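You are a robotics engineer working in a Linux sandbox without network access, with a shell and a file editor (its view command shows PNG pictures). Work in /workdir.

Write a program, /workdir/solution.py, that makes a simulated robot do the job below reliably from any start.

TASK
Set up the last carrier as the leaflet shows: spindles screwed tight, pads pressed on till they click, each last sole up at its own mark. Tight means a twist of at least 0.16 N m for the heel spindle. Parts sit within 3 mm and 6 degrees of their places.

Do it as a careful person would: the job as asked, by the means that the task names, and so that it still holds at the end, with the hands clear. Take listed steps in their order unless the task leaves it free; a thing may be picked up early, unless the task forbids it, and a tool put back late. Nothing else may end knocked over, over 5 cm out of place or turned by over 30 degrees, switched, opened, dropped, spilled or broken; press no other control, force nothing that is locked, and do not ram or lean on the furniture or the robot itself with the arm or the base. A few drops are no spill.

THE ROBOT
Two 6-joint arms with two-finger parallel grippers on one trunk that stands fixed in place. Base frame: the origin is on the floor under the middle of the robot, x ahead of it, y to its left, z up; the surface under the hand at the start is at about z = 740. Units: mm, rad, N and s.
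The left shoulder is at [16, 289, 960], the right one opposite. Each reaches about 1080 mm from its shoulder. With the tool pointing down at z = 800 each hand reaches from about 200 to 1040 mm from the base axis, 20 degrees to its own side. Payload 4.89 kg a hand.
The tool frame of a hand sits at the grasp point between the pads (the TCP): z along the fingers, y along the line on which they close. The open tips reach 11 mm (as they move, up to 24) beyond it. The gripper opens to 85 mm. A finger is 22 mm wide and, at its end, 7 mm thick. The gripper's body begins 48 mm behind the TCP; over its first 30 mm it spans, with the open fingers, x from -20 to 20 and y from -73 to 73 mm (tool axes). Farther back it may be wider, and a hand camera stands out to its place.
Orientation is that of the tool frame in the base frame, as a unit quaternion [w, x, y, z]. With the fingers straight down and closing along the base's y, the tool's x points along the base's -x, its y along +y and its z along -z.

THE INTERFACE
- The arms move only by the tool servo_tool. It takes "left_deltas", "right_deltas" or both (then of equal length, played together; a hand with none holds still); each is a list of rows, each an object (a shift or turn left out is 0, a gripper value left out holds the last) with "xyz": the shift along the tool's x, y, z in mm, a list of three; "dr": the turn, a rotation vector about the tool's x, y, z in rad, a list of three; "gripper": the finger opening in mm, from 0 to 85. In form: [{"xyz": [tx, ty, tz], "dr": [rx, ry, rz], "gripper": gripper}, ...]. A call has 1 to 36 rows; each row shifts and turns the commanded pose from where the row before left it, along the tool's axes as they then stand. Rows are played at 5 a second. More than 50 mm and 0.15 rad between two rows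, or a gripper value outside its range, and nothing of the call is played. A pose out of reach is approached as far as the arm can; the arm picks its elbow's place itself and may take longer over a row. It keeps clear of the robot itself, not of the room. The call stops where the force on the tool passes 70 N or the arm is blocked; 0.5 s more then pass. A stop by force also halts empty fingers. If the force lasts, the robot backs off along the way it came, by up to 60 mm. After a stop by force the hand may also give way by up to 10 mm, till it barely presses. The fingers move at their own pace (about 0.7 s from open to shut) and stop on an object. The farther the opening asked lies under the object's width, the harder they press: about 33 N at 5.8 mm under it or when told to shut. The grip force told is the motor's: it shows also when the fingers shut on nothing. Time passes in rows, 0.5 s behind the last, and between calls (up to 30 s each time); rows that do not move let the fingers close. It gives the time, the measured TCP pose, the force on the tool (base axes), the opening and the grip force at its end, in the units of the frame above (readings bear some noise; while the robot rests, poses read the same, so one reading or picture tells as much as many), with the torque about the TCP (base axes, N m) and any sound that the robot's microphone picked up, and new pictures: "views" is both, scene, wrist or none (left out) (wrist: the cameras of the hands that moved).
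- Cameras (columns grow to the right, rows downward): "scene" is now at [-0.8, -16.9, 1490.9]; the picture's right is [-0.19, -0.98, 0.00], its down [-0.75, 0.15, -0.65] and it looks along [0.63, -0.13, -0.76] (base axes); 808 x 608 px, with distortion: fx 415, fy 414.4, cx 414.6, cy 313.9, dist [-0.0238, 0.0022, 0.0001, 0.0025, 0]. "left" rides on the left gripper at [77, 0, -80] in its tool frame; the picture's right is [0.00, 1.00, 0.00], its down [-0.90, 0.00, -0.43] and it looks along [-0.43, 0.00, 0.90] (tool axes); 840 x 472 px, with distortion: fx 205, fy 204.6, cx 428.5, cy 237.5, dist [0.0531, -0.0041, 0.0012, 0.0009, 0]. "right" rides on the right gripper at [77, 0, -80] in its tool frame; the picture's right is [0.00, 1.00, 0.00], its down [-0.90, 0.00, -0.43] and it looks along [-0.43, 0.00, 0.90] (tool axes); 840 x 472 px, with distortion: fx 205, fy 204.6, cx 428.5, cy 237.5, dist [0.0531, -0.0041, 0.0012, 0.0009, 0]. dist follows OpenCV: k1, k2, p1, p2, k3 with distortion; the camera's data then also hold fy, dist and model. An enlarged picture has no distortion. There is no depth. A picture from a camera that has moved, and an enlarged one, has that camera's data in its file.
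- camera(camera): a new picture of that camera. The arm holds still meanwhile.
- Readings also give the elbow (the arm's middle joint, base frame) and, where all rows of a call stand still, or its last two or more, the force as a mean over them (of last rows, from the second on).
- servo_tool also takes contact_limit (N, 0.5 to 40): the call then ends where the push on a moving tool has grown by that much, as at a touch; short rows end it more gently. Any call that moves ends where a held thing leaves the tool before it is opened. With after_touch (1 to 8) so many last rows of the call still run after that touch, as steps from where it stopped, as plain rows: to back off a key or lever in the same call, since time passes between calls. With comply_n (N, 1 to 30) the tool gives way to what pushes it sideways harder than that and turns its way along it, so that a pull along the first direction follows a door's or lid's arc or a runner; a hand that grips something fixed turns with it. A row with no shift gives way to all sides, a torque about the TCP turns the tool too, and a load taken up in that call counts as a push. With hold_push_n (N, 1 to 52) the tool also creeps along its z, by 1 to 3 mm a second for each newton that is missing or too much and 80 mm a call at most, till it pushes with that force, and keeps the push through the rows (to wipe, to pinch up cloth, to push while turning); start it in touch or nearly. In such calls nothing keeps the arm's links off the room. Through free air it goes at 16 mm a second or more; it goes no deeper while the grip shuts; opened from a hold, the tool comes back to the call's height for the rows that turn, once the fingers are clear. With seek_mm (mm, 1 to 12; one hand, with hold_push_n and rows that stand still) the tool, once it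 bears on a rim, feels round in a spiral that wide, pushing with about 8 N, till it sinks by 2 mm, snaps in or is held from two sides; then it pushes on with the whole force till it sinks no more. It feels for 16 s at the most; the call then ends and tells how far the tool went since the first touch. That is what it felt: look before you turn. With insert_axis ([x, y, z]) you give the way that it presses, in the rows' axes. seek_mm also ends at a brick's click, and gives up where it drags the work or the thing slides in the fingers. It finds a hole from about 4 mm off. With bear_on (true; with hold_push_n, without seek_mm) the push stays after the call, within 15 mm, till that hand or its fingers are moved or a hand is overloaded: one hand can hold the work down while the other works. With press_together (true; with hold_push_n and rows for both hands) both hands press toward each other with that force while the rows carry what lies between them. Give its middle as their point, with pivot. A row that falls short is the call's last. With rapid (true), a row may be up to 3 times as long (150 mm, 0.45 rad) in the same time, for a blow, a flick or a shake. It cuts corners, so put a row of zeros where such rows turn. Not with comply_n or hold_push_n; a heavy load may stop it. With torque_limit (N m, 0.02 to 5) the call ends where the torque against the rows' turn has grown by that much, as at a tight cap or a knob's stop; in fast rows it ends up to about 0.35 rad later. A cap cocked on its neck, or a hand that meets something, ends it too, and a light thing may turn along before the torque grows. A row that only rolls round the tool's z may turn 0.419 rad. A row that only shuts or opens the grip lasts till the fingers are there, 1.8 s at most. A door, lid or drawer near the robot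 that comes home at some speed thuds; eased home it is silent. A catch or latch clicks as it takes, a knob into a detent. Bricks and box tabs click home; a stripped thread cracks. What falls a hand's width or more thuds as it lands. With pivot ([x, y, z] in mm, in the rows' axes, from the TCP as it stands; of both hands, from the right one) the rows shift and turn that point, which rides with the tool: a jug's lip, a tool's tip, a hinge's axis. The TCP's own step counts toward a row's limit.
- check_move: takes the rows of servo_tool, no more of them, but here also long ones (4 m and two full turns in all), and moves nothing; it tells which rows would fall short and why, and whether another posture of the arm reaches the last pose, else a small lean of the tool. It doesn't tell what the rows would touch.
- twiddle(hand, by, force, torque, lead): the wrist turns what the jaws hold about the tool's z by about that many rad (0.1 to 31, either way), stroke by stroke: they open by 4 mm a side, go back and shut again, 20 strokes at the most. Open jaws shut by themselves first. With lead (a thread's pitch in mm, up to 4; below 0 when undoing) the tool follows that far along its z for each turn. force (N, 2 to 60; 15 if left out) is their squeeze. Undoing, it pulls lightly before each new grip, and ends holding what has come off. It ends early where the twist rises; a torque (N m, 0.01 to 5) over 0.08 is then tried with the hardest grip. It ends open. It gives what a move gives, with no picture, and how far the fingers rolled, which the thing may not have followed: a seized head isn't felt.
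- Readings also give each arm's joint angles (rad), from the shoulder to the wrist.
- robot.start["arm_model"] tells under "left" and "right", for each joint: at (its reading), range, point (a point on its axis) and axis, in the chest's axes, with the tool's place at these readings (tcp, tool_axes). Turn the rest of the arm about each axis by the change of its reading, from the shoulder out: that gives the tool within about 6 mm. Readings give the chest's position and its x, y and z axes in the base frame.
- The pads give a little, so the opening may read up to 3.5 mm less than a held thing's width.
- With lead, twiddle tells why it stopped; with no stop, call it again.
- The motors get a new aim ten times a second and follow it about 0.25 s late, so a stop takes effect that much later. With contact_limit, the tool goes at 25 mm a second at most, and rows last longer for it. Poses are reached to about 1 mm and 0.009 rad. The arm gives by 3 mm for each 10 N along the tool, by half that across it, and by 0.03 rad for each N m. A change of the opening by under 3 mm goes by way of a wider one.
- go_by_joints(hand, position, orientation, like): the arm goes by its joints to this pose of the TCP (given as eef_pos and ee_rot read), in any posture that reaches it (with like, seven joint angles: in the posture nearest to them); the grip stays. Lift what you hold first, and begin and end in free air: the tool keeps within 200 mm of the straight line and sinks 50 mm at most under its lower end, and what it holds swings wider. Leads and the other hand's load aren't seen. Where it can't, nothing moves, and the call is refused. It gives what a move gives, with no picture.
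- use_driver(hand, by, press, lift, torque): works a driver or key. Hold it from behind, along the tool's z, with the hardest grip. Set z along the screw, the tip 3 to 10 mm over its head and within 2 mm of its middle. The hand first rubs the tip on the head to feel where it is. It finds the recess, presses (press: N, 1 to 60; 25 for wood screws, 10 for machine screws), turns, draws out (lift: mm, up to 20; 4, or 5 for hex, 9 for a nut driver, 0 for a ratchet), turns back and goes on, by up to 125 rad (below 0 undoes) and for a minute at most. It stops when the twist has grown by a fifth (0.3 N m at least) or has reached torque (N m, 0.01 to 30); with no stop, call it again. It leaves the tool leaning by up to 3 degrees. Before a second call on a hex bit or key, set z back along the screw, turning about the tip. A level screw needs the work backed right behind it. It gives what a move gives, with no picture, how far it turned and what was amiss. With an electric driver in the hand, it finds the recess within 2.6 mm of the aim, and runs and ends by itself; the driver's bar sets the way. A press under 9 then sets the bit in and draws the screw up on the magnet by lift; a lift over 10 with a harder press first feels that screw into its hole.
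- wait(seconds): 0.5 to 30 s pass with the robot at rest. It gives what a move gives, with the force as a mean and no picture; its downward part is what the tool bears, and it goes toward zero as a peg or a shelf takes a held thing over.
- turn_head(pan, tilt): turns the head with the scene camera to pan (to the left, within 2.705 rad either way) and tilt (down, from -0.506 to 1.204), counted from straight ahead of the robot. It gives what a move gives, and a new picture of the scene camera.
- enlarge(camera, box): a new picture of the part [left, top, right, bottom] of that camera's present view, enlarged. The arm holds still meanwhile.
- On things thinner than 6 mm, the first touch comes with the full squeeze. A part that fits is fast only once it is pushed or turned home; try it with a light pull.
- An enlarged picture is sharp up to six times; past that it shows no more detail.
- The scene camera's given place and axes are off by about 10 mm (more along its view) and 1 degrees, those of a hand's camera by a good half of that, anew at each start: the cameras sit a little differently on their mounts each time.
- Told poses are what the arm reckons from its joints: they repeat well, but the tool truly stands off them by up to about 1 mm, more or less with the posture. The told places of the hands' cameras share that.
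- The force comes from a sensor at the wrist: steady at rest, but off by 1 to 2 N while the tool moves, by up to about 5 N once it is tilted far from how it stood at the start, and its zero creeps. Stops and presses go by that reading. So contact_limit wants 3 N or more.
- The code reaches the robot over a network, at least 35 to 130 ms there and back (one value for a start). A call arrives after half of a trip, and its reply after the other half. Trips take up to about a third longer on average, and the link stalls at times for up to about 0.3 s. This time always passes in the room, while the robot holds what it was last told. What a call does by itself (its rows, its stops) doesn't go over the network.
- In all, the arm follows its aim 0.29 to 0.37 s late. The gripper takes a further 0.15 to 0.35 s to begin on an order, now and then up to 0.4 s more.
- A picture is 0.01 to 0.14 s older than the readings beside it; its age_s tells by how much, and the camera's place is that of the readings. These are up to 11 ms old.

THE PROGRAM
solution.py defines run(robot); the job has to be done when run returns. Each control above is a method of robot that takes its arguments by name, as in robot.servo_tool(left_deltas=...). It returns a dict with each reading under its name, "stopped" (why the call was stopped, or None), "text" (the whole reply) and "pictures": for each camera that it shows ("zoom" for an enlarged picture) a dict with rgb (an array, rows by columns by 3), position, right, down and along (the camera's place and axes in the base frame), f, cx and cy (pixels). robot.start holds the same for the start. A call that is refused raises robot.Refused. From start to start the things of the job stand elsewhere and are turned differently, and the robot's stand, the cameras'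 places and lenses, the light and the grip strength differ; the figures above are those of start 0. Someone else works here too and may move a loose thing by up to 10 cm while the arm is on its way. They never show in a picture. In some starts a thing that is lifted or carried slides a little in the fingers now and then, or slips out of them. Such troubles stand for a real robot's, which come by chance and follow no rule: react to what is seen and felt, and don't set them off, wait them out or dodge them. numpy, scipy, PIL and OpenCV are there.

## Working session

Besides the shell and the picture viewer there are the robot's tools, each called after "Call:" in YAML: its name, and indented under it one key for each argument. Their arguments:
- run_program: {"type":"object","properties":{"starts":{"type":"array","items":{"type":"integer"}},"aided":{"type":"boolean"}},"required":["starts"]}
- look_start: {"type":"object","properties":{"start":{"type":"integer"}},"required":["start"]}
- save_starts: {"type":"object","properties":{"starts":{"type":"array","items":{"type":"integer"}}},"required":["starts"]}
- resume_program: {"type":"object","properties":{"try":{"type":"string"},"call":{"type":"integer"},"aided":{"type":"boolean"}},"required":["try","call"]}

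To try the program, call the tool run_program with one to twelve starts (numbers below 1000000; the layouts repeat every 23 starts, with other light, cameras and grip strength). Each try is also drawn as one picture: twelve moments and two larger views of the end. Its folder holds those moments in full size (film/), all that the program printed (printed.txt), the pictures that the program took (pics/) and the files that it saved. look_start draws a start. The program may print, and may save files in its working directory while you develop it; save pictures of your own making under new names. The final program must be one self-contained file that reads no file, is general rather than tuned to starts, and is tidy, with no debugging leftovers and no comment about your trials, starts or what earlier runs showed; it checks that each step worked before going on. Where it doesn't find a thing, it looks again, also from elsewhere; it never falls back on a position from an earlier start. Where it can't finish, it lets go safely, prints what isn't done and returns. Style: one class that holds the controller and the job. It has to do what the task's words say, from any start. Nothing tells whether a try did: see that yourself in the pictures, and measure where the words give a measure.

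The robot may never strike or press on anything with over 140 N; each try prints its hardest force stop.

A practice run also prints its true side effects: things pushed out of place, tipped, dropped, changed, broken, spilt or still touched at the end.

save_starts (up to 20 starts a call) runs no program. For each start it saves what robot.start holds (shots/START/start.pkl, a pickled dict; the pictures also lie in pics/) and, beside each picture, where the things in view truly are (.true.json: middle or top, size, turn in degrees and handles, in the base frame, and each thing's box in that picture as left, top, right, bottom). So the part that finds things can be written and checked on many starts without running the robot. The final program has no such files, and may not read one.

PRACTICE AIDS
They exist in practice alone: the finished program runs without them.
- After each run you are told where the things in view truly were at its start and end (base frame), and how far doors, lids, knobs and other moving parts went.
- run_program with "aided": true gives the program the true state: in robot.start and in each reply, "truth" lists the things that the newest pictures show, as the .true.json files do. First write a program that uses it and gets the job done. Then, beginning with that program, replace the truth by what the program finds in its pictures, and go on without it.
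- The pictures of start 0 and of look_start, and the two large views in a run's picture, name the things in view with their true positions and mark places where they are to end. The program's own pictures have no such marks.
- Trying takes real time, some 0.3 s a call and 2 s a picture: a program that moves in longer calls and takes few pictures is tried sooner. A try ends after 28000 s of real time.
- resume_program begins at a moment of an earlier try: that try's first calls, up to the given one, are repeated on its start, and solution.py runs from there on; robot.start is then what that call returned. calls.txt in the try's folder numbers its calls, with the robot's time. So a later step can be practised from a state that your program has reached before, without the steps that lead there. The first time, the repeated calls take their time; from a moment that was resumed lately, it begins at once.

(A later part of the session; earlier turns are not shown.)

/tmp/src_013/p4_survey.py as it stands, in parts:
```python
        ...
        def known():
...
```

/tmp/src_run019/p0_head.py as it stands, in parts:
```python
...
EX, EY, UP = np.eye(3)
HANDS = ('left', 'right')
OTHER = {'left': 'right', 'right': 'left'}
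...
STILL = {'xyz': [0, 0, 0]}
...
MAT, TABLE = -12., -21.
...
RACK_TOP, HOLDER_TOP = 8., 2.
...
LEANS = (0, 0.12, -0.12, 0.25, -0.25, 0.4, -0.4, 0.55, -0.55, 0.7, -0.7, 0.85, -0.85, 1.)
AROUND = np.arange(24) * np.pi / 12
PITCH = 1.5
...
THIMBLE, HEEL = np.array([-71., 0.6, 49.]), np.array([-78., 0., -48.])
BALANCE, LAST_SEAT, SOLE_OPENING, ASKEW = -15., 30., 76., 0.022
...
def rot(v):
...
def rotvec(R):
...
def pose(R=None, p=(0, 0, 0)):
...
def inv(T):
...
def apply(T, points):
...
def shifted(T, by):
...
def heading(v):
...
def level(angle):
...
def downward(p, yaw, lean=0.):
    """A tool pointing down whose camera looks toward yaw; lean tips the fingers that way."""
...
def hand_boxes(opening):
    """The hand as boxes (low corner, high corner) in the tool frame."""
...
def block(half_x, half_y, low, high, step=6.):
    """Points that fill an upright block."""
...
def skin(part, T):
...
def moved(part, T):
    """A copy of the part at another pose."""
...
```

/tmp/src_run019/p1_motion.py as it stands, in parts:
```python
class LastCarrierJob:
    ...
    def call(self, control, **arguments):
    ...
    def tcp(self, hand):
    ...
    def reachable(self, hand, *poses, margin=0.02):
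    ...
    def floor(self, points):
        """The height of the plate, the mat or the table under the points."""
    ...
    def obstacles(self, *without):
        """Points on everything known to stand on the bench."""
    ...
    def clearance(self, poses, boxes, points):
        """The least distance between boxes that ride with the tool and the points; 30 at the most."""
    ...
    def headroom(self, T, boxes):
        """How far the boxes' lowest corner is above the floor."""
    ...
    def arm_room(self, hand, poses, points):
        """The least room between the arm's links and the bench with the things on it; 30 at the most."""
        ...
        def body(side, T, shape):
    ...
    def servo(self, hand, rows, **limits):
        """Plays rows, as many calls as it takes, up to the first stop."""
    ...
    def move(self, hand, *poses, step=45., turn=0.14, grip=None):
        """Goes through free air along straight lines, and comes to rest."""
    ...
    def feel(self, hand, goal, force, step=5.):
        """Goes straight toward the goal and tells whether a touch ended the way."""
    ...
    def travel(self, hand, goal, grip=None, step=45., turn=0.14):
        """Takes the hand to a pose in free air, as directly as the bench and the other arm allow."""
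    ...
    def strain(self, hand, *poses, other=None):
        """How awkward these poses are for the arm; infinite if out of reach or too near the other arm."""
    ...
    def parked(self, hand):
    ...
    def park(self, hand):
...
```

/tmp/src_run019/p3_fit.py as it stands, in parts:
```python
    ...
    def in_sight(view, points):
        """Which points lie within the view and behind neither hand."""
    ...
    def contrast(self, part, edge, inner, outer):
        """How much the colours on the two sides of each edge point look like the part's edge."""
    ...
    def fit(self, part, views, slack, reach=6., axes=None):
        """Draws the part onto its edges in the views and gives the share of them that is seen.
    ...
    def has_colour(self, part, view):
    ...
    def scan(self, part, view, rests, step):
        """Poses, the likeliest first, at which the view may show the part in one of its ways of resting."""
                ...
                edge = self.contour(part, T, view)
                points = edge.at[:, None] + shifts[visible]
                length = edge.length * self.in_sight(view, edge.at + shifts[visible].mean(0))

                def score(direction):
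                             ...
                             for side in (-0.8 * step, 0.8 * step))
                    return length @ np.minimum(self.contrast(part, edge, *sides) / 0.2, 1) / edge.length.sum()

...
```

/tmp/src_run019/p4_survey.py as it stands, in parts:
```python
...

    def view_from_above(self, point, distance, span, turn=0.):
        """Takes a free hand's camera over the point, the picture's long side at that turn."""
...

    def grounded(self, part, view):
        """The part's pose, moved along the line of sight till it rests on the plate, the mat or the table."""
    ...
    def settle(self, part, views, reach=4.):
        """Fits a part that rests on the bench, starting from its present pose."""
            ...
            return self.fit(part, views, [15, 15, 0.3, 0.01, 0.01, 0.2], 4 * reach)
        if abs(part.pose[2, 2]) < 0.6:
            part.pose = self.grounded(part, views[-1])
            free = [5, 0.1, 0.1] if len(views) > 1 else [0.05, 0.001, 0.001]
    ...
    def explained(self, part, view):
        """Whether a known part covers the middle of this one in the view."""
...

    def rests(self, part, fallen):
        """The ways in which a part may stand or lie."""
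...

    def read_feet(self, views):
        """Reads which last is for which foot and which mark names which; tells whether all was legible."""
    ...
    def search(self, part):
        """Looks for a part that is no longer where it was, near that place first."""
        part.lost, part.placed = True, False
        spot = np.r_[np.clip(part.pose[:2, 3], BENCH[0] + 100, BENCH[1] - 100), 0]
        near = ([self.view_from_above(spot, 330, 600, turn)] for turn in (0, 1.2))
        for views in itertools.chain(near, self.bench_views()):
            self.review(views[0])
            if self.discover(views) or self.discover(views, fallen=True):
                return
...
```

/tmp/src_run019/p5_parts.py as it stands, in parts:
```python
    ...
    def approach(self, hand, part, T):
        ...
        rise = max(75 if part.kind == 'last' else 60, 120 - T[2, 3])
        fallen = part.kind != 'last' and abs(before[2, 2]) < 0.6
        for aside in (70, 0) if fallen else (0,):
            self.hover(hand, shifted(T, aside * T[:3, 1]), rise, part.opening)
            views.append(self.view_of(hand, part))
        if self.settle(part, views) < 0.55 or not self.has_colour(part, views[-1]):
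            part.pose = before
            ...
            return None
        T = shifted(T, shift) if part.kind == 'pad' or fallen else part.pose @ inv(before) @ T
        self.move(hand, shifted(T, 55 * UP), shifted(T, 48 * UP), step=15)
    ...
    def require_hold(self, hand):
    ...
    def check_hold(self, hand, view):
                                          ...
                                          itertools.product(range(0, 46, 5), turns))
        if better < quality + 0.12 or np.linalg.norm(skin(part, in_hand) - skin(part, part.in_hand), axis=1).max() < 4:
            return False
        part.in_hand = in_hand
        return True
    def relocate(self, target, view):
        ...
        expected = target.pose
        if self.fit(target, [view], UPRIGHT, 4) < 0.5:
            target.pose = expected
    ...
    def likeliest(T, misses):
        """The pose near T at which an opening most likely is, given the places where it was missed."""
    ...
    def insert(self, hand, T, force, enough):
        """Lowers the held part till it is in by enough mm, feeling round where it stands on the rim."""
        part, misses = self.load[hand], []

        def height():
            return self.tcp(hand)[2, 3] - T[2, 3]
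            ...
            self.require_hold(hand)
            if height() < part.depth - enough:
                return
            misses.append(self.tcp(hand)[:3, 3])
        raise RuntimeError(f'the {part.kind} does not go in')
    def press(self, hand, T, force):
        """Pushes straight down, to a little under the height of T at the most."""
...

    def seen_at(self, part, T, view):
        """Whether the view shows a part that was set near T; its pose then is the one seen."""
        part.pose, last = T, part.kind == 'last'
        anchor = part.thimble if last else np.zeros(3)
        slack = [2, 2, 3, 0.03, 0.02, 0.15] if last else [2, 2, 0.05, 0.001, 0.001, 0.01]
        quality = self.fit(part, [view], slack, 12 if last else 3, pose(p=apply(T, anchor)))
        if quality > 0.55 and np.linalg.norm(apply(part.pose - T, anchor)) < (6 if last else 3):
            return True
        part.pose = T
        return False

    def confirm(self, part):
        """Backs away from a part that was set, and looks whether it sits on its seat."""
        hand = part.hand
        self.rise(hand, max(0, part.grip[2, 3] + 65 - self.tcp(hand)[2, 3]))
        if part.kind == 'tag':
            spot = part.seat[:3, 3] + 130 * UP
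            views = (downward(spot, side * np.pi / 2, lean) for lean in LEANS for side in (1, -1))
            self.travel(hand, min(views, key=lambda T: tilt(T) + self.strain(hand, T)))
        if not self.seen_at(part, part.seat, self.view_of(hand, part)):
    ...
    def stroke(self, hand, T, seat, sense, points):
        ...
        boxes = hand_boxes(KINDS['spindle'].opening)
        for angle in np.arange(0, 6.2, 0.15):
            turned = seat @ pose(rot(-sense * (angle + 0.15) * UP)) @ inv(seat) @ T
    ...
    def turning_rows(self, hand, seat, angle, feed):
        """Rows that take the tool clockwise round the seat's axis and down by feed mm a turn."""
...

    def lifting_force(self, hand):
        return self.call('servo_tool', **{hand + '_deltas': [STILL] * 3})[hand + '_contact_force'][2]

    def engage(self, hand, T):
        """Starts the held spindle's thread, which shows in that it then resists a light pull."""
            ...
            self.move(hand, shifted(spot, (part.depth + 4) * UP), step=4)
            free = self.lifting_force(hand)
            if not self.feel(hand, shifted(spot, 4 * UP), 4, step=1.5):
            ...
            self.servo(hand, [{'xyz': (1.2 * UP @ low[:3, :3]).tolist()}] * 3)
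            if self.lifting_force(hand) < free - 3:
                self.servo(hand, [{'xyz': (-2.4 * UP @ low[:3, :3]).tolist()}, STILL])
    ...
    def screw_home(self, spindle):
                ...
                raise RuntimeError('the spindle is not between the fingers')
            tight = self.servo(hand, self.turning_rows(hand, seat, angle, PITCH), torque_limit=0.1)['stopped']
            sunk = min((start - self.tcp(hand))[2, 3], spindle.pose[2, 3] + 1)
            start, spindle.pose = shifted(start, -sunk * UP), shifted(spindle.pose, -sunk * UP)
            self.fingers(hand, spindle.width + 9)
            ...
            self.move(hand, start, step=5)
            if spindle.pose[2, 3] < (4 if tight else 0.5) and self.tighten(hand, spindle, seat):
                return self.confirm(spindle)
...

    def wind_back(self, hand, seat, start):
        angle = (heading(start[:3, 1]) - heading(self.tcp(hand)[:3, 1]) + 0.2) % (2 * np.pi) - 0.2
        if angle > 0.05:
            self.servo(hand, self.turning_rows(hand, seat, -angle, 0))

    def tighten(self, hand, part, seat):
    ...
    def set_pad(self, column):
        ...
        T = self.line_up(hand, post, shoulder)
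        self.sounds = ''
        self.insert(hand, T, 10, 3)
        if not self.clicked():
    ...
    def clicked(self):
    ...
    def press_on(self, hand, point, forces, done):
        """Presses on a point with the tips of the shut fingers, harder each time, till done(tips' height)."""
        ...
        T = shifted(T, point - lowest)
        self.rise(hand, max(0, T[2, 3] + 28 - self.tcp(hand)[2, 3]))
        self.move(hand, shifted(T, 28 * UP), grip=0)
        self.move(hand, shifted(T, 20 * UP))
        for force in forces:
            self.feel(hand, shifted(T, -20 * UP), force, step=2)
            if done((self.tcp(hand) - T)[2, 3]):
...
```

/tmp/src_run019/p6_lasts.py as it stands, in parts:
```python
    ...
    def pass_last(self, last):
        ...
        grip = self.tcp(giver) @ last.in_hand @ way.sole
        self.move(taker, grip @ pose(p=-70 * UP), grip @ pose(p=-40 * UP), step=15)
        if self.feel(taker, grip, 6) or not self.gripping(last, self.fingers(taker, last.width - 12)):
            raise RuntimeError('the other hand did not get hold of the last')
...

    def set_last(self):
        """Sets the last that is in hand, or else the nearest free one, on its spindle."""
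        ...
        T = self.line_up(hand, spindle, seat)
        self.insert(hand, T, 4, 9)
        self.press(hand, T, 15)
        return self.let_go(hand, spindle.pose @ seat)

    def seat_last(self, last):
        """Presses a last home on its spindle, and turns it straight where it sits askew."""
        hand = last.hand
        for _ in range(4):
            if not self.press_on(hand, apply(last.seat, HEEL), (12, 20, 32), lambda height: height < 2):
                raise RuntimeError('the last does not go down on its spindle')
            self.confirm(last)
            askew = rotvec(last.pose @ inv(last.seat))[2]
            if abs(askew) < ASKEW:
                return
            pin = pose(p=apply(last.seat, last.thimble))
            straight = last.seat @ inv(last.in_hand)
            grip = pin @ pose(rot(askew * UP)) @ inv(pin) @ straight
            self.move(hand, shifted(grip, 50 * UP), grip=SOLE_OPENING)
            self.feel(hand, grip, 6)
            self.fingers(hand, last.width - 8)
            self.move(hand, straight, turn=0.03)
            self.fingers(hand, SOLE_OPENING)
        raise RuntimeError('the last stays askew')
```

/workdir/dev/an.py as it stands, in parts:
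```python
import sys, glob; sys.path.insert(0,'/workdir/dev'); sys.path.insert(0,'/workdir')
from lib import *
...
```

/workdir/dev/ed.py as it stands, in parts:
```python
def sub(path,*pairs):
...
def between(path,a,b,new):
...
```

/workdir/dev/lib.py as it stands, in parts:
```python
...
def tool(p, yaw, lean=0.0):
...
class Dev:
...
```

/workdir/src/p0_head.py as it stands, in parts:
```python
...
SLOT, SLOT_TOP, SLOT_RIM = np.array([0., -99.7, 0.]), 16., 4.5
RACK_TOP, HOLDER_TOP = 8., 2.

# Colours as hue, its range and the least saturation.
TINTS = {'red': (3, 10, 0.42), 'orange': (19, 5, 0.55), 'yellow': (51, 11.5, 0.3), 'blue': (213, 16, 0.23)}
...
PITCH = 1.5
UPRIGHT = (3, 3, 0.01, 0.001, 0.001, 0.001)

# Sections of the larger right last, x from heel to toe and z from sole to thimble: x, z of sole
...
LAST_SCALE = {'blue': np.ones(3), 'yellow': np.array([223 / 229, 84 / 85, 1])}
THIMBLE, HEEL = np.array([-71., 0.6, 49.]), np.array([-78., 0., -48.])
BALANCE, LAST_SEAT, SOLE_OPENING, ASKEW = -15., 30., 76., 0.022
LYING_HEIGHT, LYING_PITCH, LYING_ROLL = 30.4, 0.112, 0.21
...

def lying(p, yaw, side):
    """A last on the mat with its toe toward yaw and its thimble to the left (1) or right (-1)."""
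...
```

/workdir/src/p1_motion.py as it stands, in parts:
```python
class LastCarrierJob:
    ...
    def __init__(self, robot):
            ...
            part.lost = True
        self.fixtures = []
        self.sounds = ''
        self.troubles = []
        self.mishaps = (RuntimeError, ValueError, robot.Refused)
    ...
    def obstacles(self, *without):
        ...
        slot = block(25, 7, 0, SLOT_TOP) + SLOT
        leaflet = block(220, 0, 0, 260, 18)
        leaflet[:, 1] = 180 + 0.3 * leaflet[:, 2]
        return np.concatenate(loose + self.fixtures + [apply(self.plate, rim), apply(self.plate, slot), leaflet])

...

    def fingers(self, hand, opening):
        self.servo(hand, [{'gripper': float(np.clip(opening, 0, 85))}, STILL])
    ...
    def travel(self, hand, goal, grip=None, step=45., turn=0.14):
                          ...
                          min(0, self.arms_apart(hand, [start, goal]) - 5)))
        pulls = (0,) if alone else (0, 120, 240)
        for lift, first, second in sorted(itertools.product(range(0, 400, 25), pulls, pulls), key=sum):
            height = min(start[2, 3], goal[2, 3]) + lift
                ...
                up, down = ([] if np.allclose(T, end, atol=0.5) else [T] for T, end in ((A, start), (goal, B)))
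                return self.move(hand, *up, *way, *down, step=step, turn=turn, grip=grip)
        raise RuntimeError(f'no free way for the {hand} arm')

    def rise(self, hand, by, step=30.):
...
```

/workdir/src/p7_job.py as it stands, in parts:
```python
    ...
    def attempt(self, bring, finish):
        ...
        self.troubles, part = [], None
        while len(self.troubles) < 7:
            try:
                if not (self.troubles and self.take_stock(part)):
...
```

```bash
cd /workdir && for s in 0 7; do ./lg 019_start$s 480 900 'insert/|press/|press_on/feel|seen_at last|seat_last|check_hold last|let_go' | cut -c1-210; echo; done
```

```text
480 insert/feel r 10 {6} [-1.8 -98.9 61.9] F [0.6 -0.2 1.5] w 4.0 28.8 TOUCH6 
481 insert/seek r 3 {'hold_push_n': 10, 'seek_mm': 6} [-11.5 -100.5 61.0] F [0.9 -0.4 8.4] w 4.0 29.4 the right tool went since the first touch: [5.3, 7.8, -0.7]
482 insert/move r 6 [-2.8 -100.7 61.2] F [-0.3 2.9 1.2] w 4.0 28.9
483 insert/feel r 8 {6} [-2.7 -100.6 61.1] F [0.9 0.7 1.3] w 4.0 28.8 TOUCH4 
484 insert/move r 4 [-1.6 -99.5 64.2] F [-0.1 -0.6 0.5] w 4.0 28.2
485 insert/feel r 9 {6} [-1.8 -99.0 62.0] F [0 0 1.6] w 4.0 28.6 TOUCH5 
486 insert/move r 4 [1.3 -101.7 65.7] F [-0.1 -0.4 0.4] w 4.0 28.5
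487 insert/feel r 10 {6} [2.1 -101.5 62.0] F [-0.6 -0.7 2.3] w 4.0 29.2 TOUCH5 
488 insert/move r 4 [0.4 -99.2 65.7] F [0.4 -0.8 0.4] w 4.0 29.5
489 insert/feel r 10 {6} [0.3 -99.0 62.0] F [1.3 -0.7 2.6] w 4.0 28.8 TOUCH6 
490 insert/move r 4 [-0.4 -102.0 65.3] F [0.5 -0.3 1.4] w 4.0 28.7
491 insert/feel r 10 {6} [-0.2 -102.0 62.0] F [-0.3 0.1 1.7] w 4.0 28.9 TOUCH4 
492 insert/move r 5 [3.1 -98.7 65.5] F [0.3 -0.5 0.8] w 4.0 29.2
493 insert/feel r 10 {6} [2.5 -98.2 62.0] F [0 0 1.9] w 4.0 29.2 TOUCH6 
494 insert/move r 5 [-2.2 -98.0 65.6] F [0.3 0.1 1.2] w 4.0 29.0
495 insert/feel r 10 {6} [-2.5 -98.0 61.9] F [-0.1 -0.4 2.3] w 4.0 28.9 TOUCH6 
496 insert/move r 5 [2.2 -100.7 65.9] F [0.1 -0.3 0.4] w 4.0 28.8
497 insert/feel r 10 {6} [1.2 -101.1 61.7] F [0.3 -0.5 1.7] w 4.0 28.5 TOUCH5 
498 insert/seek r 3 {'hold_push_n': 10, 'seek_mm': 6} [1.3 -102.3 60.4] F [0.9 -0.2 8.5] w 4.0 28.9 the right tool went since the first touch: [-1.0, 1.1, -1.2] stopped in row 3 (right hand): it sank and bears 
499 insert/move r 4 [-2.2 -102.5 64.8] F [1.1 -0.4 0.8] w 4.0 28.8
500 insert/feel r 9 {6} [-2.3 -102.3 62.1] F [0.9 0.6 1.7] w 4.0 28.8 TOUCH5 
501 insert/move r 4 [1.3 -100.3 65.4] F [-0.1 0 1] w 4.0 28.9
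502 insert/feel r 10 {6} [0.8 -100.2 60.8] F [-0.8 -0.3 1.6] w 4.0 29.4 TOUCH5 
503 insert/move r 4 [2.9 -100.4 64.6] F [0.4 -0.2 0.6] w 4.0 29.2
504 insert/feel r 9 {6} [3.0 -100.1 50.0] F [1.3 0 2.1] w 4.0 29.2 TOUCH9 
505 let_go/fingers r 2 [3.0 -100.1 50.0] F [1.2 -0.4 1.8] w 22.0 0.0
 sight check_hold last 0.86 in tool [-23.43 1.05 27.28] moved [-0.01 0.36 -0.62] [0 -0.01 0]
537 insert/move l 4 [-52.0 -11.8 150.2] F [-1.1 0.7 0.3] w 64.4 32.9
538 insert/feel l 26 {4} [-52.3 -10 140.2] F [-1.2 2.6 0.9] w 64.4 32.8 TOUCH9 
539 insert/seek l 3 {'hold_push_n': 10, 'seek_mm': 6} [-52.6 -9.6 102.8] F [-1.1 1.4 3.9] w 64.4 32.8 the left tool went since the first touch: [-0.1, 0.1, -36.6] stopped in row 3 (left hand): it sank and bears
540 press/feel l 4 {15} [-52.5 -9.4 102.7] F [-0.1 -2 12.7] w 64.4 32.6
541 let_go/fingers l 2 [-52.4 -9.7 100.8] F [-0.6 0.9 1.2] w 76.7 0.1
543 press_on/move l 4 [-52.2 -55.1 180.5] F [-0.6 0.3 0.1] w 0.0 26.3
544 press_on/move l 3 [-51.2 -54.3 172.2] F [-0.5 0.1 1] w 0.0 27.5
545 press_on/feel l 20 {12} [-51.5 -54.1 152.1] F [-0.3 0.4 2] w 0.0 26.1 TOUCH15 
546 press_on/move l 3 [-52.2 -54.9 172.1] F [-0.6 0.3 0.2] w 0.0 27.0
547 press_on/fingers l 2 [-52.2 -54.8 172.1] F [-0.7 0.4 -0.1] w 60.5 0.0
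 fit seen_at last 0.99 [-52.07 15.63 79.21] moved [-0.19 -0.57 0.22] [0 -0.01 -0.01]
 sight check_hold last 0.85 in tool [-23.93 0.6 27.23] moved [-0.02 0.37 -1.11] [0 0 0]
589 insert/move l 4 [156.4 -10.0 150.6] F [-0.8 -0.3 0.4] w 65.9 33.1
590 insert/feel l 26 {4} [156.2 -8.3 140.4] F [-1.4 3.2 0.9] w 65.9 33.0 TOUCH9 
591 insert/seek l 3 {'hold_push_n': 10, 'seek_mm': 6} [156.2 -4.3 115.1] F [-1.1 3.8 4.9] w 65.9 32.7 the left tool went since the first touch: [2.0, -2.4, -24.6] stopped in row 3 (left hand): it sank and bears
592 press/feel l 10 {15} [156.4 -4.4 114.4] F [-0.5 -4 0.9] w 65.5 32.5 TOUCH8 
593 let_go/fingers l 2 [156.4 -4.6 112.3] F [-1 -0.1 0.2] w 76.0 0.1
595 press_on/move l 4 [156.5 -52.8 179.8] F [-0.5 0.7 0.3] w 0.0 26.5
596 press_on/move l 3 [157.2 -52.0 172.6] F [-0.6 1.1 0.2] w 0.0 27.2
597 press_on/feel l 21 {12} [156.5 -53.3 162.9] F [-0.8 0.9 -0.2] w 0.0 26.6 TOUCH10 
598 press_on/feel l 16 {20} [157.0 -52.0 152.0] F [-0.8 0.9 1.8] w 0.0 26.5 TOUCH14 
599 press_on/move l 3 [157.5 -52.5 171.9] F [-0.2 0.4 0.5] w 0.0 26.3
600 press_on/fingers l 2 [157.5 -52.5 171.9] F [-0.2 0.2 0.1] w 60.5 0.1
 fit seen_at last 0.93 [158.53 18.18 78.67] moved [2.4 0.16 -0.33] [-0.01 0 -0.04]
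603 seat_last/move l 4 [157.7 -10.7 153.5] F [-0.3 0.3 0.3] w 76.3 0.1
604 seat_last/feel l 11 {6} [158.1 -9.3 103.7] F [-1.6 0.2 -0.1] w 76.3 0.1
605 seat_last/fingers l 2 [157.9 -9.3 103.8] F [-1 0.3 0.8] w 65.2 32.8
606 seat_last/move l 4 [156.9 -9.7 103.9] F [-1.1 1.6 0.4] w 65.2 33.1
607 seat_last/fingers l 2 [156.8 -9.8 103.6] F [-0.8 0.9 0.5] w 76.3 0.1
609 press_on/move l 3 [155.5 -53.8 180.1] F [-1.1 0 0.1] w 0.0 24.5
610 press_on/move l 3 [156.1 -52.5 173.2] F [-0.4 1 0.8] w 0.0 25.0
611 press_on/feel l 21 {12} [155.7 -52.6 152.0] F [0.2 1.6 1.8] w 0.0 24.8 TOUCH16 
612 press_on/move l 3 [156.5 -52.0 172.3] F [-1.3 0.5 0.5] w 0.0 25.0
613 press_on/fingers l 2 [156.6 -51.9 172.2] F [-1.3 0 0.5] w 60.5 0.2
 fit seen_at last 0.93 [158.76 18.02 78.84] moved [2.63 0.01 -0.17] [-0.01 0.01 -0.02]
616 seat_last/move l 4 [157.5 -10.2 153.4] F [-0.8 0.4 0.8] w 76.3 0.0
617 seat_last/feel l 10 {6} [157.3 -10.0 104.4] F [-1.2 -0.2 1.2] w 76.3 0.2
618 seat_last/fingers l 2 [157.7 -10.0 104.7] F [0.1 0.4 1.2] w 64.8 32.5
619 seat_last/move l 4 [156.7 -10.0 104.8] F [0.5 -1.1 4.2] w 64.8 32.4
620 seat_last/fingers l 2 [156.7 -10.0 104.8] F [-0.9 0.9 0.2] w 76.3 0.1
622 press_on/move l 3 [156.5 -52.8 180.0] F [-1.2 0.9 0.5] w 0.0 20.5
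623 press_on/move l 3 [156.3 -52.5 172.7] F [-0.9 0.2 0.7] w 0.0 19.9
624 press_on/feel l 21 {12} [156.0 -52.7 152.2] F [-0.4 -0.1 2.7] w 0.0 20.1 TOUCH16 
625 press_on/move l 3 [156.1 -52.7 171.7] F [-0.7 0.6 0.2] w 0.0 20.1
626 press_on/fingers l 2 [156.2 -52.7 171.5] F [-1.2 0.2 0.4] w 60.5 0.0
 fit seen_at last 0.95 [157.89 18.19 78.89] moved [1.76 0.19 -0.11] [-0.01 0 -0.02]
639 let_go/fingers l 2 [370.2 32.8 26.6] F [-0.9 0.3 0.7] w 85.3 0.1
 sight check_hold last 0.72 in tool [-24.29 -0.88 27.68] moved [0.08 0.43 -0.29] [0 0 0]
 sight check_hold last 0.73 in tool [-23.53 -0.41 27.61] moved [0.83 0.91 -0.38] [-0.01 0 0]
668 insert/move l 4 [-156.8 -11.3 150.1] F [-0.1 0.6 0.6] w 64.1 33.1
669 insert/feel l 25 {4} [-155.6 -11.9 103.4] F [2.1 1.7 1.5] w 64.1 32.8
670 press/feel l 4 {15} [-155.7 -11.9 103.2] F [3.7 -1.2 13.2] w 64.1 33.5
671 let_go/fingers l 2 [-155.6 -11.9 101.4] F [-0.3 0.2 0.5] w 76.0 0.0
673 press_on/move l 3 [-155.1 -54.0 180.2] F [-0.8 0.6 0.1] w 0.0 26.2
674 press_on/move l 3 [-154.7 -54.1 172.5] F [-0.4 0.7 1.3] w 0.0 25.8
675 press_on/feel l 21 {12} [-154.8 -54.2 152.0] F [-1.3 1.2 1.7] w 0.0 26.4 TOUCH16 
676 press_on/move l 3 [-154.4 -54.0 171.9] F [-0.6 0.3 0.7] w 0.0 26.3
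677 press_on/fingers l 2 [-154.5 -54.0 171.9] F [-0.4 0.4 0.4] w 60.8 0.1
 fit seen_at last 0.97 [-154.92 14.93 79.54] moved [0.04 -1.45 0.54] [0 0 0]
691 let_go/fingers l 2 [306.9 12.3 30.6] F [-2.7 -1.4 1.9] w 85.3 0.1
 sight check_hold last 0.75 in tool [-25.04 -1.21 27.22] moved [0.05 0.22 -0.54] [0 0 0]
 sight check_hold last 0.76 in tool [-25.04 -1.17 27.21] moved [0.05 0.27 -0.55] [0 0 0]
720 insert/move l 4 [51.8 -11.0 150.2] F [-0.9 0 0.3] w 65.2 32.7
721 insert/feel l 26 {4} [51.8 -10.8 113.0] F [-1.2 0.9 0.8] w 65.2 33.2 TOUCH20 
722 press/feel l 9 {15} [51.8 -10.0 102.9] F [-0.9 4.7 4.2] w 65.2 32.7
723 let_go/fingers l 2 [52.0 -9.8 101.0] F [-0.8 0.4 0.2] w 76.3 0.1
725 press_on/move l 3 [52.9 -52.7 180.9] F [-0.5 0.1 0.4] w 0.0 25.4
726 press_on/move l 3 [53.2 -52.5 172.2] F [0 0.3 0.6] w 0.0 25.9
727 press_on/feel l 20 {12} [53.5 -52.4 151.9] F [-0.5 0.8 1.7] w 0.0 25.6 TOUCH16 
728 press_on/move l 3 [53.1 -51.8 171.7] F [-0.7 -0.1 -0.4] w 0.0 25.1
729 press_on/fingers l 2 [53.2 -51.9 171.7] F [-0.9 0.1 -0.4] w 60.5 0.0
 fit seen_at last 0.93 [52.91 17.52 79.05] moved [-0.5 -0.52 0.05] [-0.01 0 0]

484 insert/move l 6 [-6.5 -99.3 64.8] F [0.8 -0.5 -0.4] w 4.0 33.7
485 insert/feel l 10 {6} [-6.6 -99.4 48.3] F [1.3 -1 1.6] w 4.0 34.3 TOUCH10 
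486 let_go/fingers l 2 [-6.6 -99.4 48.3] F [0.9 -0.7 0.7] w 22.1 0.0
 sight check_hold last 0.61 in tool [-24.73 1.61 29.03] moved [-0.01 -0.2 0.7] [0 0.01 0]
 sight check_hold last 0.75 in tool [-23.22 1.76 33.81] moved [1.56 -0.04 5.47] [0 0.09 0]
 sight check_hold last 0.68 in tool [-23.09 1.59 33.85] moved [0.14 -0.17 0.04] [0 0 0]
 sight check_hold last 0.73 in tool [-23.63 1.49 31.68] moved [-0.44 -0.27 -2.12] [0 -0.04 0]
520 insert/move r 4 [157.1 -11.8 153.7] F [1.5 0.8 -0.4] w 64.8 37.5
521 insert/feel r 25 {4} [157.1 -11.4 105.4] F [1.6 0.7 -0.5] w 64.8 37.8
522 press/feel r 3 {15} [157.1 -10.6 103.4] F [2.8 3.5 1.4] w 64.8 37.6
523 let_go/fingers r 2 [157.0 -11.6 99.7] F [1.3 0.7 0.1] w 76.0 0.1
525 press_on/move r 3 [155.5 -54.2 181.1] F [1.5 0.2 -0.6] w 0.0 30.5
526 press_on/move r 3 [155.6 -54.2 172.7] F [1.2 0.5 0.1] w 0.0 30.5
527 press_on/feel r 20 {12} [154.5 -54.2 153.9] F [1.4 -0.1 0.3] w 0.0 27.1 TOUCH16 
528 press_on/move r 3 [156.1 -53.5 172.4] F [1.1 0.3 -1.1] w 0.0 30.2
529 press_on/fingers r 2 [156.0 -53.6 172.3] F [1.1 0.2 -1.3] w 60.4 0.1
 fit seen_at last 0.95 [155.17 18.02 78.42] moved [0 -0.24 -0.59] [-0.01 0 0]
 sight check_hold last 0.70 in tool [-24.43 -0.1 27.44] moved [-0.1 0.55 -0.23] [0 0 0]
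 sight check_hold last 0.74 in tool [-23.62 -0.15 29.44] moved [0.74 0.5 1.76] [0 0.04 0]
567 insert/move l 4 [-49.1 -11.7 149.6] F [-0.8 0.2 -5.1] w 63.6 37.9
568 insert/feel l 25 {4} [-49.4 -11.8 110.2] F [-2.9 2.1 -7] w 63.6 37.6 TOUCH22 
569 press/feel l 8 {15} [-49.4 -10.9 107.3] F [-2.2 1.3 -4.1] w 63.6 37.3 TOUCH8 
570 let_go/fingers l 2 [-48.8 -11.9 107.2] F [-1 0.5 -0.7] w 76.8 0.1
572 press_on/move l 3 [-48.1 -54.1 180.0] F [-0.5 -0.3 -0.5] w 0.0 28.0
573 press_on/move l 3 [-49.3 -54.5 172.9] F [-0.8 0.2 0.4] w 0.0 28.1
574 press_on/feel l 21 {12} [-49.0 -54.9 152.7] F [0.6 0.4 1.4] w 0.0 28.0 TOUCH15 
575 press_on/move l 3 [-48.0 -54.5 172.0] F [-0.3 -0.2 -0.5] w 0.0 28.5
576 press_on/fingers l 2 [-48.1 -54.5 172.0] F [-0.4 0 -0.8] w 59.5 0.1
 fit seen_at last 0.98 [-52.08 15.87 79.25] moved [-2.68 -0.26 0.26] [-0.01 -0.01 0.01]
589 let_go/fingers l 2 [305.6 13.8 25.9] F [-0.6 0.8 -1.1] w 85.2 0.1
 sight check_hold last 0.65 in tool [23.9 0.35 28.99] moved [-0.21 -0.21 0.08] [0 -0.01 0]
 sight check_hold last 0.65 in tool [24.54 0.42 29.02] moved [0.41 -0.14 0.11] [-0.01 -0.03 0]
618 insert/move l 4 [-155.6 -11.9 151.3] F [-0.5 -0.2 0] w 63.6 38.1
619 insert/feel l 26 {4} [-156.9 -11.5 124.2] F [-0.5 -0.3 0.2] w 63.6 38.1 TOUCH16 
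620 press/feel l 14 {15} [-156.9 -12.1 104.5] F [-2.2 -2.6 10.7] w 63.6 38.0
621 let_go/fingers l 2 [-156.7 -12.2 102.5] F [0.1 -0.3 0] w 76.8 0.1
623 press_on/move l 3 [-155.4 -54.6 180.8] F [0.2 -0.5 -0.7] w 0.0 27.4
624 press_on/move l 3 [-155.0 -54.7 171.8] F [-0.4 0 -0.4] w 0.0 27.3
625 press_on/feel l 20 {12} [-155.2 -54.6 152.7] F [0 0.1 1.3] w 0.0 27.2 TOUCH14 
626 press_on/move l 3 [-155.2 -54.6 171.7] F [-0.1 -0.4 -0.3] w 0.0 27.3
627 press_on/fingers l 2 [-155.2 -54.6 171.7] F [-0.3 -0.4 -0.3] w 60.8 0.2
 fit seen_at last 0.95 [-155.11 15.99 78.29] moved [-0.17 -0.01 -0.72] [-0.01 -0.01 0]
640 let_go/fingers l 2 [305.0 14.2 25.7] F [-0.8 0.9 -1.4] w 85.2 0.0
 sight check_hold last 0.63 in tool [-23.41 0.02 29.49] moved [0.7 0.3 2.04] [0 0.04 0]
 sight check_hold last 0.68 in tool [-22.85 -0.43 32.01] moved [1.3 -0.18 4.57] [0.02 0.08 0]
669 insert/move l 4 [51.7 -9.3 149.2] F [0.4 -0.4 -0.1] w 65.2 37.9
670 insert/feel l 25 {4} [51.4 -8.9 133.7] F [-0.2 -0.3 -0.2] w 65.2 37.6 TOUCH10 
671 press/feel l 19 {15} [51.7 -9.0 103.1] F [-0.2 -1.8 0.2] w 65.2 37.6 TOUCH19 
672 let_go/fingers l 2 [52.7 -9.0 101.3] F [-0.6 -0.1 0.1] w 76.8 0.1
674 press_on/move l 3 [52.4 -52.6 179.2] F [-0.3 -0.1 -0.4] w 0.0 30.1
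675 press_on/move l 3 [51.9 -51.9 172.9] F [-0.2 -0.3 0] w 0.0 30.7
676 press_on/feel l 21 {12} [52.4 -52.3 152.2] F [-0.2 -0.1 1.3] w 0.0 30.5 TOUCH15 
677 press_on/move l 3 [52.1 -52.7 172.4] F [-0.1 -0.2 -0.2] w 0.0 30.7
678 press_on/fingers l 2 [52.1 -52.7 172.5] F [0.5 0.1 -0.2] w 60.8 0.1
 fit seen_at last 0.98 [52.51 18.41 78.62] moved [-0.29 0.1 -0.38] [-0.01 0 0]
```

```bash
cd /workdir && cat > /tmp/e1.py <<'EOF'
import sys; sys.path.insert(0,'/workdir/dev')
from ed import *
sub('p0_head.py',
("THIMBLE, HEEL = np.array([-71., 0.6, 49.]), np.array([-78., 0., -48.])\nBALANCE, LAST_SEAT, SOLE_OPENING, ASKEW = -15., 30., 76., 0.022",
 "THIMBLE, HEEL = np.array([-71., 0.6, 49.]), np.array([-93., 0., -48.3])\nBALANCE, LAST_SEAT, SOLE_OPENING, ASKEW = -15., 30., 76., 0.016"),
("def lying(p, yaw, side):", '''def fallen(part):
    return part.kind != 'last' and abs(part.pose[2, 2]) < 0.6


def lying(p, yaw, side):'''))
sub('p1_motion.py',
("        self.fixtures = []\n", "        self.fixtures = []\n        self.mirages = []\n"),
("""        pulls = (0,) if alone else (0, 120, 240)
""", """        pulls, ways = (0,) if alone else (0, 120, 240), []
"""),
("""                return self.move(hand, *up, *way, *down, step=step, turn=turn, grip=grip)
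        raise RuntimeError(f'no free way for the {hand} arm')
""", """                ways.append(up + way + down)
                if self.feasible(hand, ways[-1]):
                    ways = ways[-1:]
                    break
                if len(ways) == 20:
                    break
        if not ways:
            raise RuntimeError(f'no free way for the {hand} arm')
        self.move(hand, *ways[0], step=step, turn=turn, grip=grip)

    def feasible(self, hand, poses):
        \"\"\"Whether the robot finds the way through the poses within its reach and clear of its own body.\"\"\"
        poses = poses[::-1 - (len(poses) - 1) // 36][::-1]
        rows = self.rows([self.tcp(hand)] + poses, np.inf, np.inf)
        try:
            return 'fall short' not in self.robot.check_move(**{hand + '_deltas': rows})['text']
        except self.robot.Refused:
            return False
"""))
sub('p3_fit.py',
("""                points = edge.at[:, None] + shifts[visible]
                length = edge.length * self.in_sight(view, edge.at + shifts[visible].mean(0))
""", """                picks = np.searchsorted(np.cumsum(edge.length), np.linspace(0, edge.length.sum(), 50)[1:-1])
                edge = Record(**{name: values[picks] for name, values in vars(edge).items()})
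                points = edge.at[:, None] + shifts[visible]
                weight = self.in_sight(view, edge.at + shifts[visible].mean(0)) / len(picks)
"""),
("return length @ np.minimum(self.contrast(part, edge, *sides) / 0.2, 1) / edge.length.sum()", "return weight @ np.minimum(self.contrast(part, edge, *sides) / 0.2, 1)"))
between('p4_survey.py', "    def view_from_above", "    def grounded", '''    def view_from_above(self, point, distance, span, turn=0., aside=0.):
        """Takes a free hand's camera over the point, or so far aside; turn is that of the picture's long side."""
        points, boxes = self.obstacles(), hand_boxes(85)
        for sight in np.outer([distance, distance + 80, distance + 160], [0, -0.33, 0.94]):
            options = []
            for hand, lean, yaw, side in itertools.product(HANDS, LEANS[::2] + LEANS[3::4], AROUND[::2], {aside, -aside}):
                T = downward([0, 0, 0], yaw, lean)
                T = shifted(T, point + side * level(turn) - apply(T @ self.mount[hand], sight))
                if self.load[hand] is None and self.headroom(T, boxes) > 120:
                    cost = abs(lean) + 0.4 * abs(np.cos(yaw - turn)) + 0.15 * self.parked(hand) + self.strain(hand, T)
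                    options.append((cost, hand, T))
            for cost, hand, T in sorted(options, key=lambda option: option[0]):
                if cost < np.inf and min(self.clearance([T], boxes, points), self.arm_room(hand, [T], points)) > 20:
                    self.park(OTHER[hand])
                    self.travel(hand, T, grip=85)
                    return self.look(hand, point, span)
        raise RuntimeError('no camera gets over that place')

    def bench_views(self):
        """Views that cover the bench, then further ones from other places."""
        for spots, turn in ((((-345, -10), (-330, -130), (-110, -140), (110, -140), (330, -130), (345, -10)), 0),
                            (((-380, 20), (-300, -150), (0, -60), (300, -150), (380, 20)), 0.8),
                            (((-420, -80), (-170, 40), (0, -180), (170, 40), (420, -80)), -0.8),
                            (((-380, 150), (-120, 120), (120, 120), (380, 150)), 0)):
            yield [self.view_from_above(np.array([x, y, 0.]), 390, 660, turn) for x, y in spots]

''')
sub('p4_survey.py', ("        if abs(part.pose[2, 2]) < 0.6:\n", "        if fallen(part):\n"))
between('p4_survey.py', "    def rests", "    def read_feet", '''    def rests(self, part, anyhow):
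        """The ways in which a part stands at the start and, with anyhow, those in which it may have fallen."""
        if part.kind == 'last':
            yield [lying((0, 0), yaw, side) for yaw in AROUND for side in (1, -1)]
            return
        turns = AROUND[:12] - np.pi / 2 if part.kind == 'tag' else [0.]
        yield [pose(rot(yaw * UP), part.stored * UP) for yaw in turns]
        if anyhow:
            yield [pose(rot(yaw * UP) @ rot(np.pi / 2 * EX), (MAT + part.width / 2) * UP) for yaw in AROUND]

    def sightings(self, model, view, anyhow):
        """Likely (quality, part, view) of parts like the model that the view shows and that are not yet known."""
        for rests in self.rests(model, anyhow):
            tried = []
            for T in self.scan(model, view, rests, 8. if model.kind == 'last' else 2.):
                part, middle = moved(model, T), apply(T, model.middle)
                if middle[1] > LEAFLET[1] and abs(middle[0]) < LEAFLET[0] + 40:
                    continue
                if len(tried) < 12 and all(np.linalg.norm(middle - other) > part.middle[2] + 8 for other in tried):
                    tried.append(middle)
                    if not self.explained(part, view):
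                        yield self.settle(part, [view]), part, view

    def borne_out(self, part, view):
        """Whether a close view from another side agrees with the view that the part was sighted in."""
        middle, size = apply(part.pose, part.middle), np.ptp(part.rings, axis=(0, 1)).max()
        self.mirages.append((part.kind, middle))
        along = part.pose[:3, 2] if fallen(part) else middle - view.pose[:3, 3]
        close = self.view_from_above(middle, 210 + size / 2, 2.2 * size + 80, heading(along) + np.pi / 2, 110)
        self.settle(part, [view, close])
        middle = apply(part.pose, part.middle)
        return (self.fit(part, [close], RIGID, 2) > 0.55 and self.has_colour(part, close)
                and middle[2] > self.floor(middle) + 0.15 * part.width)

    def discover(self, views, anyhow=False):
        """Finds lost parts in the views, the clearest first; tells whether none is left."""
        for kind, colour in (('last', 'yellow'), ('last', 'blue'), ('pad', 'red'), ('tag', 'orange'),
                             ('spindle', 'yellow'), ('post', None)):
            lost = [part for part in self.parts if part.lost and (part.kind, part.colour) == (kind, colour)]
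            seen = [sighting for view in views if lost for sighting in self.sightings(lost[0], view, anyhow)]
            most = len(self.mirages) + len(lost) + 3
            for quality, part, view in sorted(seen, key=lambda sighting: -sighting[0]):
                if not lost or quality < 0.5 or not self.has_colour(part, view) or self.explained(part, view):
                    continue
                sure = quality > (0.65 if colour else 0.85) and not fallen(part)
                fresh = all(other != kind or np.linalg.norm(apply(part.pose, part.middle) - spot) > 10
                            for other, spot in self.mirages)
                if sure or fresh and len(self.mirages) < most and self.borne_out(part, view):
                    vars(lost.pop(0)).update(pose=part.pose, lost=False)
        return not any(part.lost for part in self.parts)

''')
sub('p4_survey.py',
("""        part.lost, part.placed = True, False
""", """        part.lost, part.placed, self.mirages = True, False, []
"""),
("near = ([self.view_from_above(spot, 330, 600, turn)] for turn in (0, 1.2))", "near = ([self.view_from_above(spot, 330, 600, turn, 90)] for turn in (0, 1.2))"),
("if self.discover(views) or self.discover(views, fallen=True):", "if self.discover(views, anyhow=True):"))
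sub('p0_head.py',
("RACK_TOP, HOLDER_TOP = 8., 2.\n", "RACK_TOP, HOLDER_TOP = 8., 2.\nLEAFLET = (220., 180., 260.)\n"),
("UPRIGHT = (3, 3, 0.01, 0.001, 0.001, 0.001)\n", "UPRIGHT, RIGID = (3, 3, 0.01, 0.001, 0.001, 0.001), (0.1, 0.1, 0.1, 0.001, 0.001, 0.001)\n"))
sub('p1_motion.py',
("""        leaflet = block(220, 0, 0, 260, 18)
        leaflet[:, 1] = 180 + 0.3 * leaflet[:, 2]
""", """        leaflet = block(LEAFLET[0], 0, 0, LEAFLET[2], 18)
        leaflet[:, 1] = LEAFLET[1] + 0.3 * leaflet[:, 2]
"""))
sub('p5_parts.py',
("""        fallen = part.kind != 'last' and abs(before[2, 2]) < 0.6
        for aside in (70, 0) if fallen else (0,):""", """        for aside in (70, 0) if fallen(part) else (0,):"""),
("if self.settle(part, views) < 0.55 or", "if self.settle(part, views) < (0.55 if part.kind == 'last' else 0.45) or"),
("part.kind == 'pad' or fallen else", "part.kind == 'pad' or fallen(part) else"),
("""        if better < quality + 0.12 or np.linalg.norm(skin(part, in_hand) - skin(part, part.in_hand), axis=1).max() < 4:
            return False
""", """        if max(quality, better) < 0.35 and part.kind != 'pad':
            raise RuntimeError(f'the {part.kind} is not seen in the hand')
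        slide = np.linalg.norm(skin(part, in_hand) - skin(part, part.in_hand), axis=1).max()
        if better < max(0.55, quality + 0.12) or slide < 4:
            return False
"""),
("UPRIGHT, 4) < 0.5:", "UPRIGHT, 4) < 0.4:"),
("        part, misses = self.load[hand], []\n\n        def height():", "        part, misses, self.sounds = self.load[hand], [], ''\n\n        def height():"),
("            if height() < part.depth - enough:\n                return\n", "            if height() < part.depth - enough or self.clicked():\n                return\n"),
("        self.sounds = ''\n        self.insert(hand, T, 10, 3)", "        self.insert(hand, T, 10, 3)"),
("""            tight = self.servo(hand, self.turning_rows(hand, seat, angle, PITCH), torque_limit=0.1)['stopped']
            sunk = min((start - self.tcp(hand))[2, 3], spindle.pose[2, 3] + 1)
""", """            tight = self.servo(hand, self.turning_rows(hand, seat, angle, PITCH), torque_limit=0.1)['stopped']
            sunk = min(self.wound(hand, start) / (2 * np.pi) * PITCH, spindle.pose[2, 3] + 0.5)
"""),
("if spindle.pose[2, 3] < (4 if tight else 0.5) and", "if spindle.pose[2, 3] < (5 if tight else 0) and"),
("""    def wind_back(self, hand, seat, start):
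        angle = (heading(start[:3, 1]) - heading(self.tcp(hand)[:3, 1]) + 0.2) % (2 * np.pi) - 0.2
        if angle > 0.05:
            self.servo(hand, self.turning_rows(hand, seat, -angle, 0))
""", """    def wound(self, hand, start):
        \"\"\"How far the tool has gone round clockwise from the start.\"\"\"
        return (heading(start[:3, 1]) - heading(self.tcp(hand)[:3, 1]) + 0.08) % (2 * np.pi) - 0.08

    def wind_back(self, hand, seat, start):
        if self.wound(hand, start) > 0.05:
            self.servo(hand, self.turning_rows(hand, seat, -self.wound(hand, start), 0))
"""),
("for angle in np.arange(0, 6.2, 0.15):", "for angle in np.arange(0, 6.1, 0.15):"),
("""        self.rise(hand, max(0, T[2, 3] + 28 - self.tcp(hand)[2, 3]))
        self.move(hand, shifted(T, 28 * UP), grip=0)
        self.move(hand, shifted(T, 20 * UP))
""", """        self.rise(hand, max(0, T[2, 3] + 40 - self.tcp(hand)[2, 3]))
        self.move(hand, shifted(T, (self.tcp(hand) - T)[2, 3] * UP), grip=0)
"""),
("""        self.move(hand, shifted(T, 20 * UP))
        self.fingers(hand, 60)
""", """        self.rise(hand, 20)
        self.fingers(hand, 60)
"""))
between('p5_parts.py', "    def seen_at", "    def confirm", '''    def seen_at(self, part, T, view):
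        """Whether the view shows a part that was set near T; its pose then is the one seen."""
        last = part.kind == 'last'
        anchor = apply(T, part.thimble if last else np.zeros(3))
        slack = [2, 2, 3, 0.03, 0.02, 0.15] if last else [2, 2, 0.05, 0.001, 0.001, 0.01]
        fits = []
        for rise, pitch in ((0, 0), (12, 0.08), (25, 0.13)) if last else ((0, 0),):
            part.pose = pose(rot(-pitch * self.plate[:3, 0]), anchor + rise * UP) @ pose(p=-anchor) @ T
            quality = self.fit(part, [view], slack, 12 if last else 3, pose(p=anchor + rise * UP))
            if np.linalg.norm((apply(part.pose @ inv(T), anchor) - anchor)[:2]) < (8 if last else 3):
                fits.append((quality, part.pose))
            if fits and fits[-1][0] > 0.85:
                break
        quality, seen = max(fits, key=lambda fit: fit[0], default=(0, T))
        found = quality > (0.55 if last else 0.45)
        part.pose = seen if found else T
        return found

''')
sub('p6_lasts.py',
("        self.move(taker, grip @ pose(p=-70 * UP), grip @ pose(p=-40 * UP), step=15)\n",
 """        backs = [back for back in (70, 55) if self.reachable(taker, grip @ pose(p=-back * UP))][:1] + [40]
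        self.move(taker, *(grip @ pose(p=-back * UP) for back in backs), step=15)
"""),
("""        self.insert(hand, T, 4, 9)
        self.press(hand, T, 15)
""", """        self.thread_on(hand, shifted(T, 0.8 * self.plate[:3, 1]))
        self.press(hand, T, 10)
"""),
("    def set_last(self):", '''    def thread_on(self, hand, T):
        """Lowers the held last over its spindle, giving way to the side where it binds."""
        depth, misses, spot = self.load[hand].depth, [], T
        self.move(hand, shifted(T, (depth + 4) * UP), step=4)
        free = self.force(hand)
        for tries in range(24):
            self.feel(hand, spot, 4 + tries / 4, step=1.2)
            self.require_hold(hand)
            here = self.tcp(hand)
            entered = depth - (here - T)[2, 3]
            if entered > 24:
                return
            if entered > 2.5:
                push = (self.force(hand) - free) * [1, 1, 0]
                give = 0.7 * push / max(1.5, np.linalg.norm(push))
                spot = shifted(T, (here - T)[:3, 3] * [1, 1, 0] + give)
                self.move(hand, shifted(spot, (depth - entered) * UP))
            else:
                misses.append(here[:3, 3])
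                spot = self.likeliest(T, misses)
                self.move(hand, shifted(here, 4 * UP), shifted(spot, (depth - entered + 4) * UP), step=4)
        raise RuntimeError('the last does not go on its spindle')

    def set_last(self):'''))
between('p6_lasts.py', "    def seat_last", None, '''    def seat_last(self, last):
        """Presses a last home on its spindle, and sets it straight where it sits askew."""
        hand, pin, down = last.hand, apply(last.seat, last.thimble), False
        for allowed in np.array([1, 1, 1.4, 1.8]) * ASKEW:
            down = down or self.press_on(hand, apply(last.seat, HEEL), (12, 20, 32), lambda height: height < 2)
            self.confirm(last)
            askew, rise = rotvec(last.pose @ inv(last.seat))[2], apply(last.pose, last.thimble)[2] - pin[2]
            down = down and rise < 2.5
            if down and abs(askew) < allowed:
                return
            grip = last.pose @ inv(last.in_hand)
            beyond = pose(rot(-ASKEW * np.clip(askew / ASKEW, -1, 1) * UP), pin) @ pose(p=-pin)
            self.move(hand, shifted(grip, 50 * UP), grip=SOLE_OPENING)
            self.feel(hand, grip, 6)
            self.fingers(hand, last.width - 8)
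            self.move(hand, shifted(beyond @ last.seat @ inv(last.in_hand), rise * UP), turn=0.03)
            self.fingers(hand, SOLE_OPENING)
        raise RuntimeError('the last does not sit right on its spindle')
''')
sub('p5_parts.py',
("""    def lifting_force(self, hand):
        return self.call('servo_tool', **{hand + '_deltas': [STILL] * 3})[hand + '_contact_force'][2]

""", ""),
("free = self.lifting_force(hand)", "free = self.force(hand)[2]"),
("if self.lifting_force(hand) < free - 3:", "if self.force(hand)[2] < free - 3:"))
sub('p1_motion.py',
("    def fingers(self, hand, opening):", '''    def force(self, hand):
        """The force on the resting tool."""
        return self.servo(hand, [STILL] * 3)[hand + '_contact_force'] @ self.frame[hand][:3, :3]

    def fingers(self, hand, opening):'''))
sub('p7_job.py',
("        while len(self.troubles) < 7:\n", "        while len(self.troubles) < 10 and (len(self.troubles) < 4 or len(set(map(str, self.troubles[-4:]))) > 1):\n"))
EOF
python3 /tmp/e1.py && ./build.sh dev/d5.py && cat dev/f1.py
```

```text
1996 solution.py
from u import *
import time
def show(run,n,kind,fallen,st):
    j=state(run,st); v=[v for v in views(run) if v.n==n][0]
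    m=new_part(kind,np.eye(4)); j.parts=[p for p in j.parts if p.kind!=kind or p.placed]
    im=bgr(v.rgb); t=time.time()
    for q,p,_ in j.sightings(m,v,fallen):
        print(run,n,kind,f'{q:.2f}',p.pose[:3,3],p.pose[:3,2],j.has_colour(p,v))
        if q>0.5: draw(im,j,p,v)
    print(time.time()-t); return im
if __name__=='__main__':
    print([(v.n,v.who[:12]) for v in views('019_start2')][:16])
    a=show('019_start3',269,'spindle',False,'3')
    ns=[v.n for v in views('019_start2','bench') if v.n<60] or [v.n for v in views('019_start2') if v.n<60 and 'above' in v.who]
    print(ns)
    b=show('019_start2',ns[2],'post',False,'0'); c=show('019_start2',ns[3],'post',False,'0')
    cv2.imwrite('/tmp/a.png',np.vstack([a,b,c]))
```

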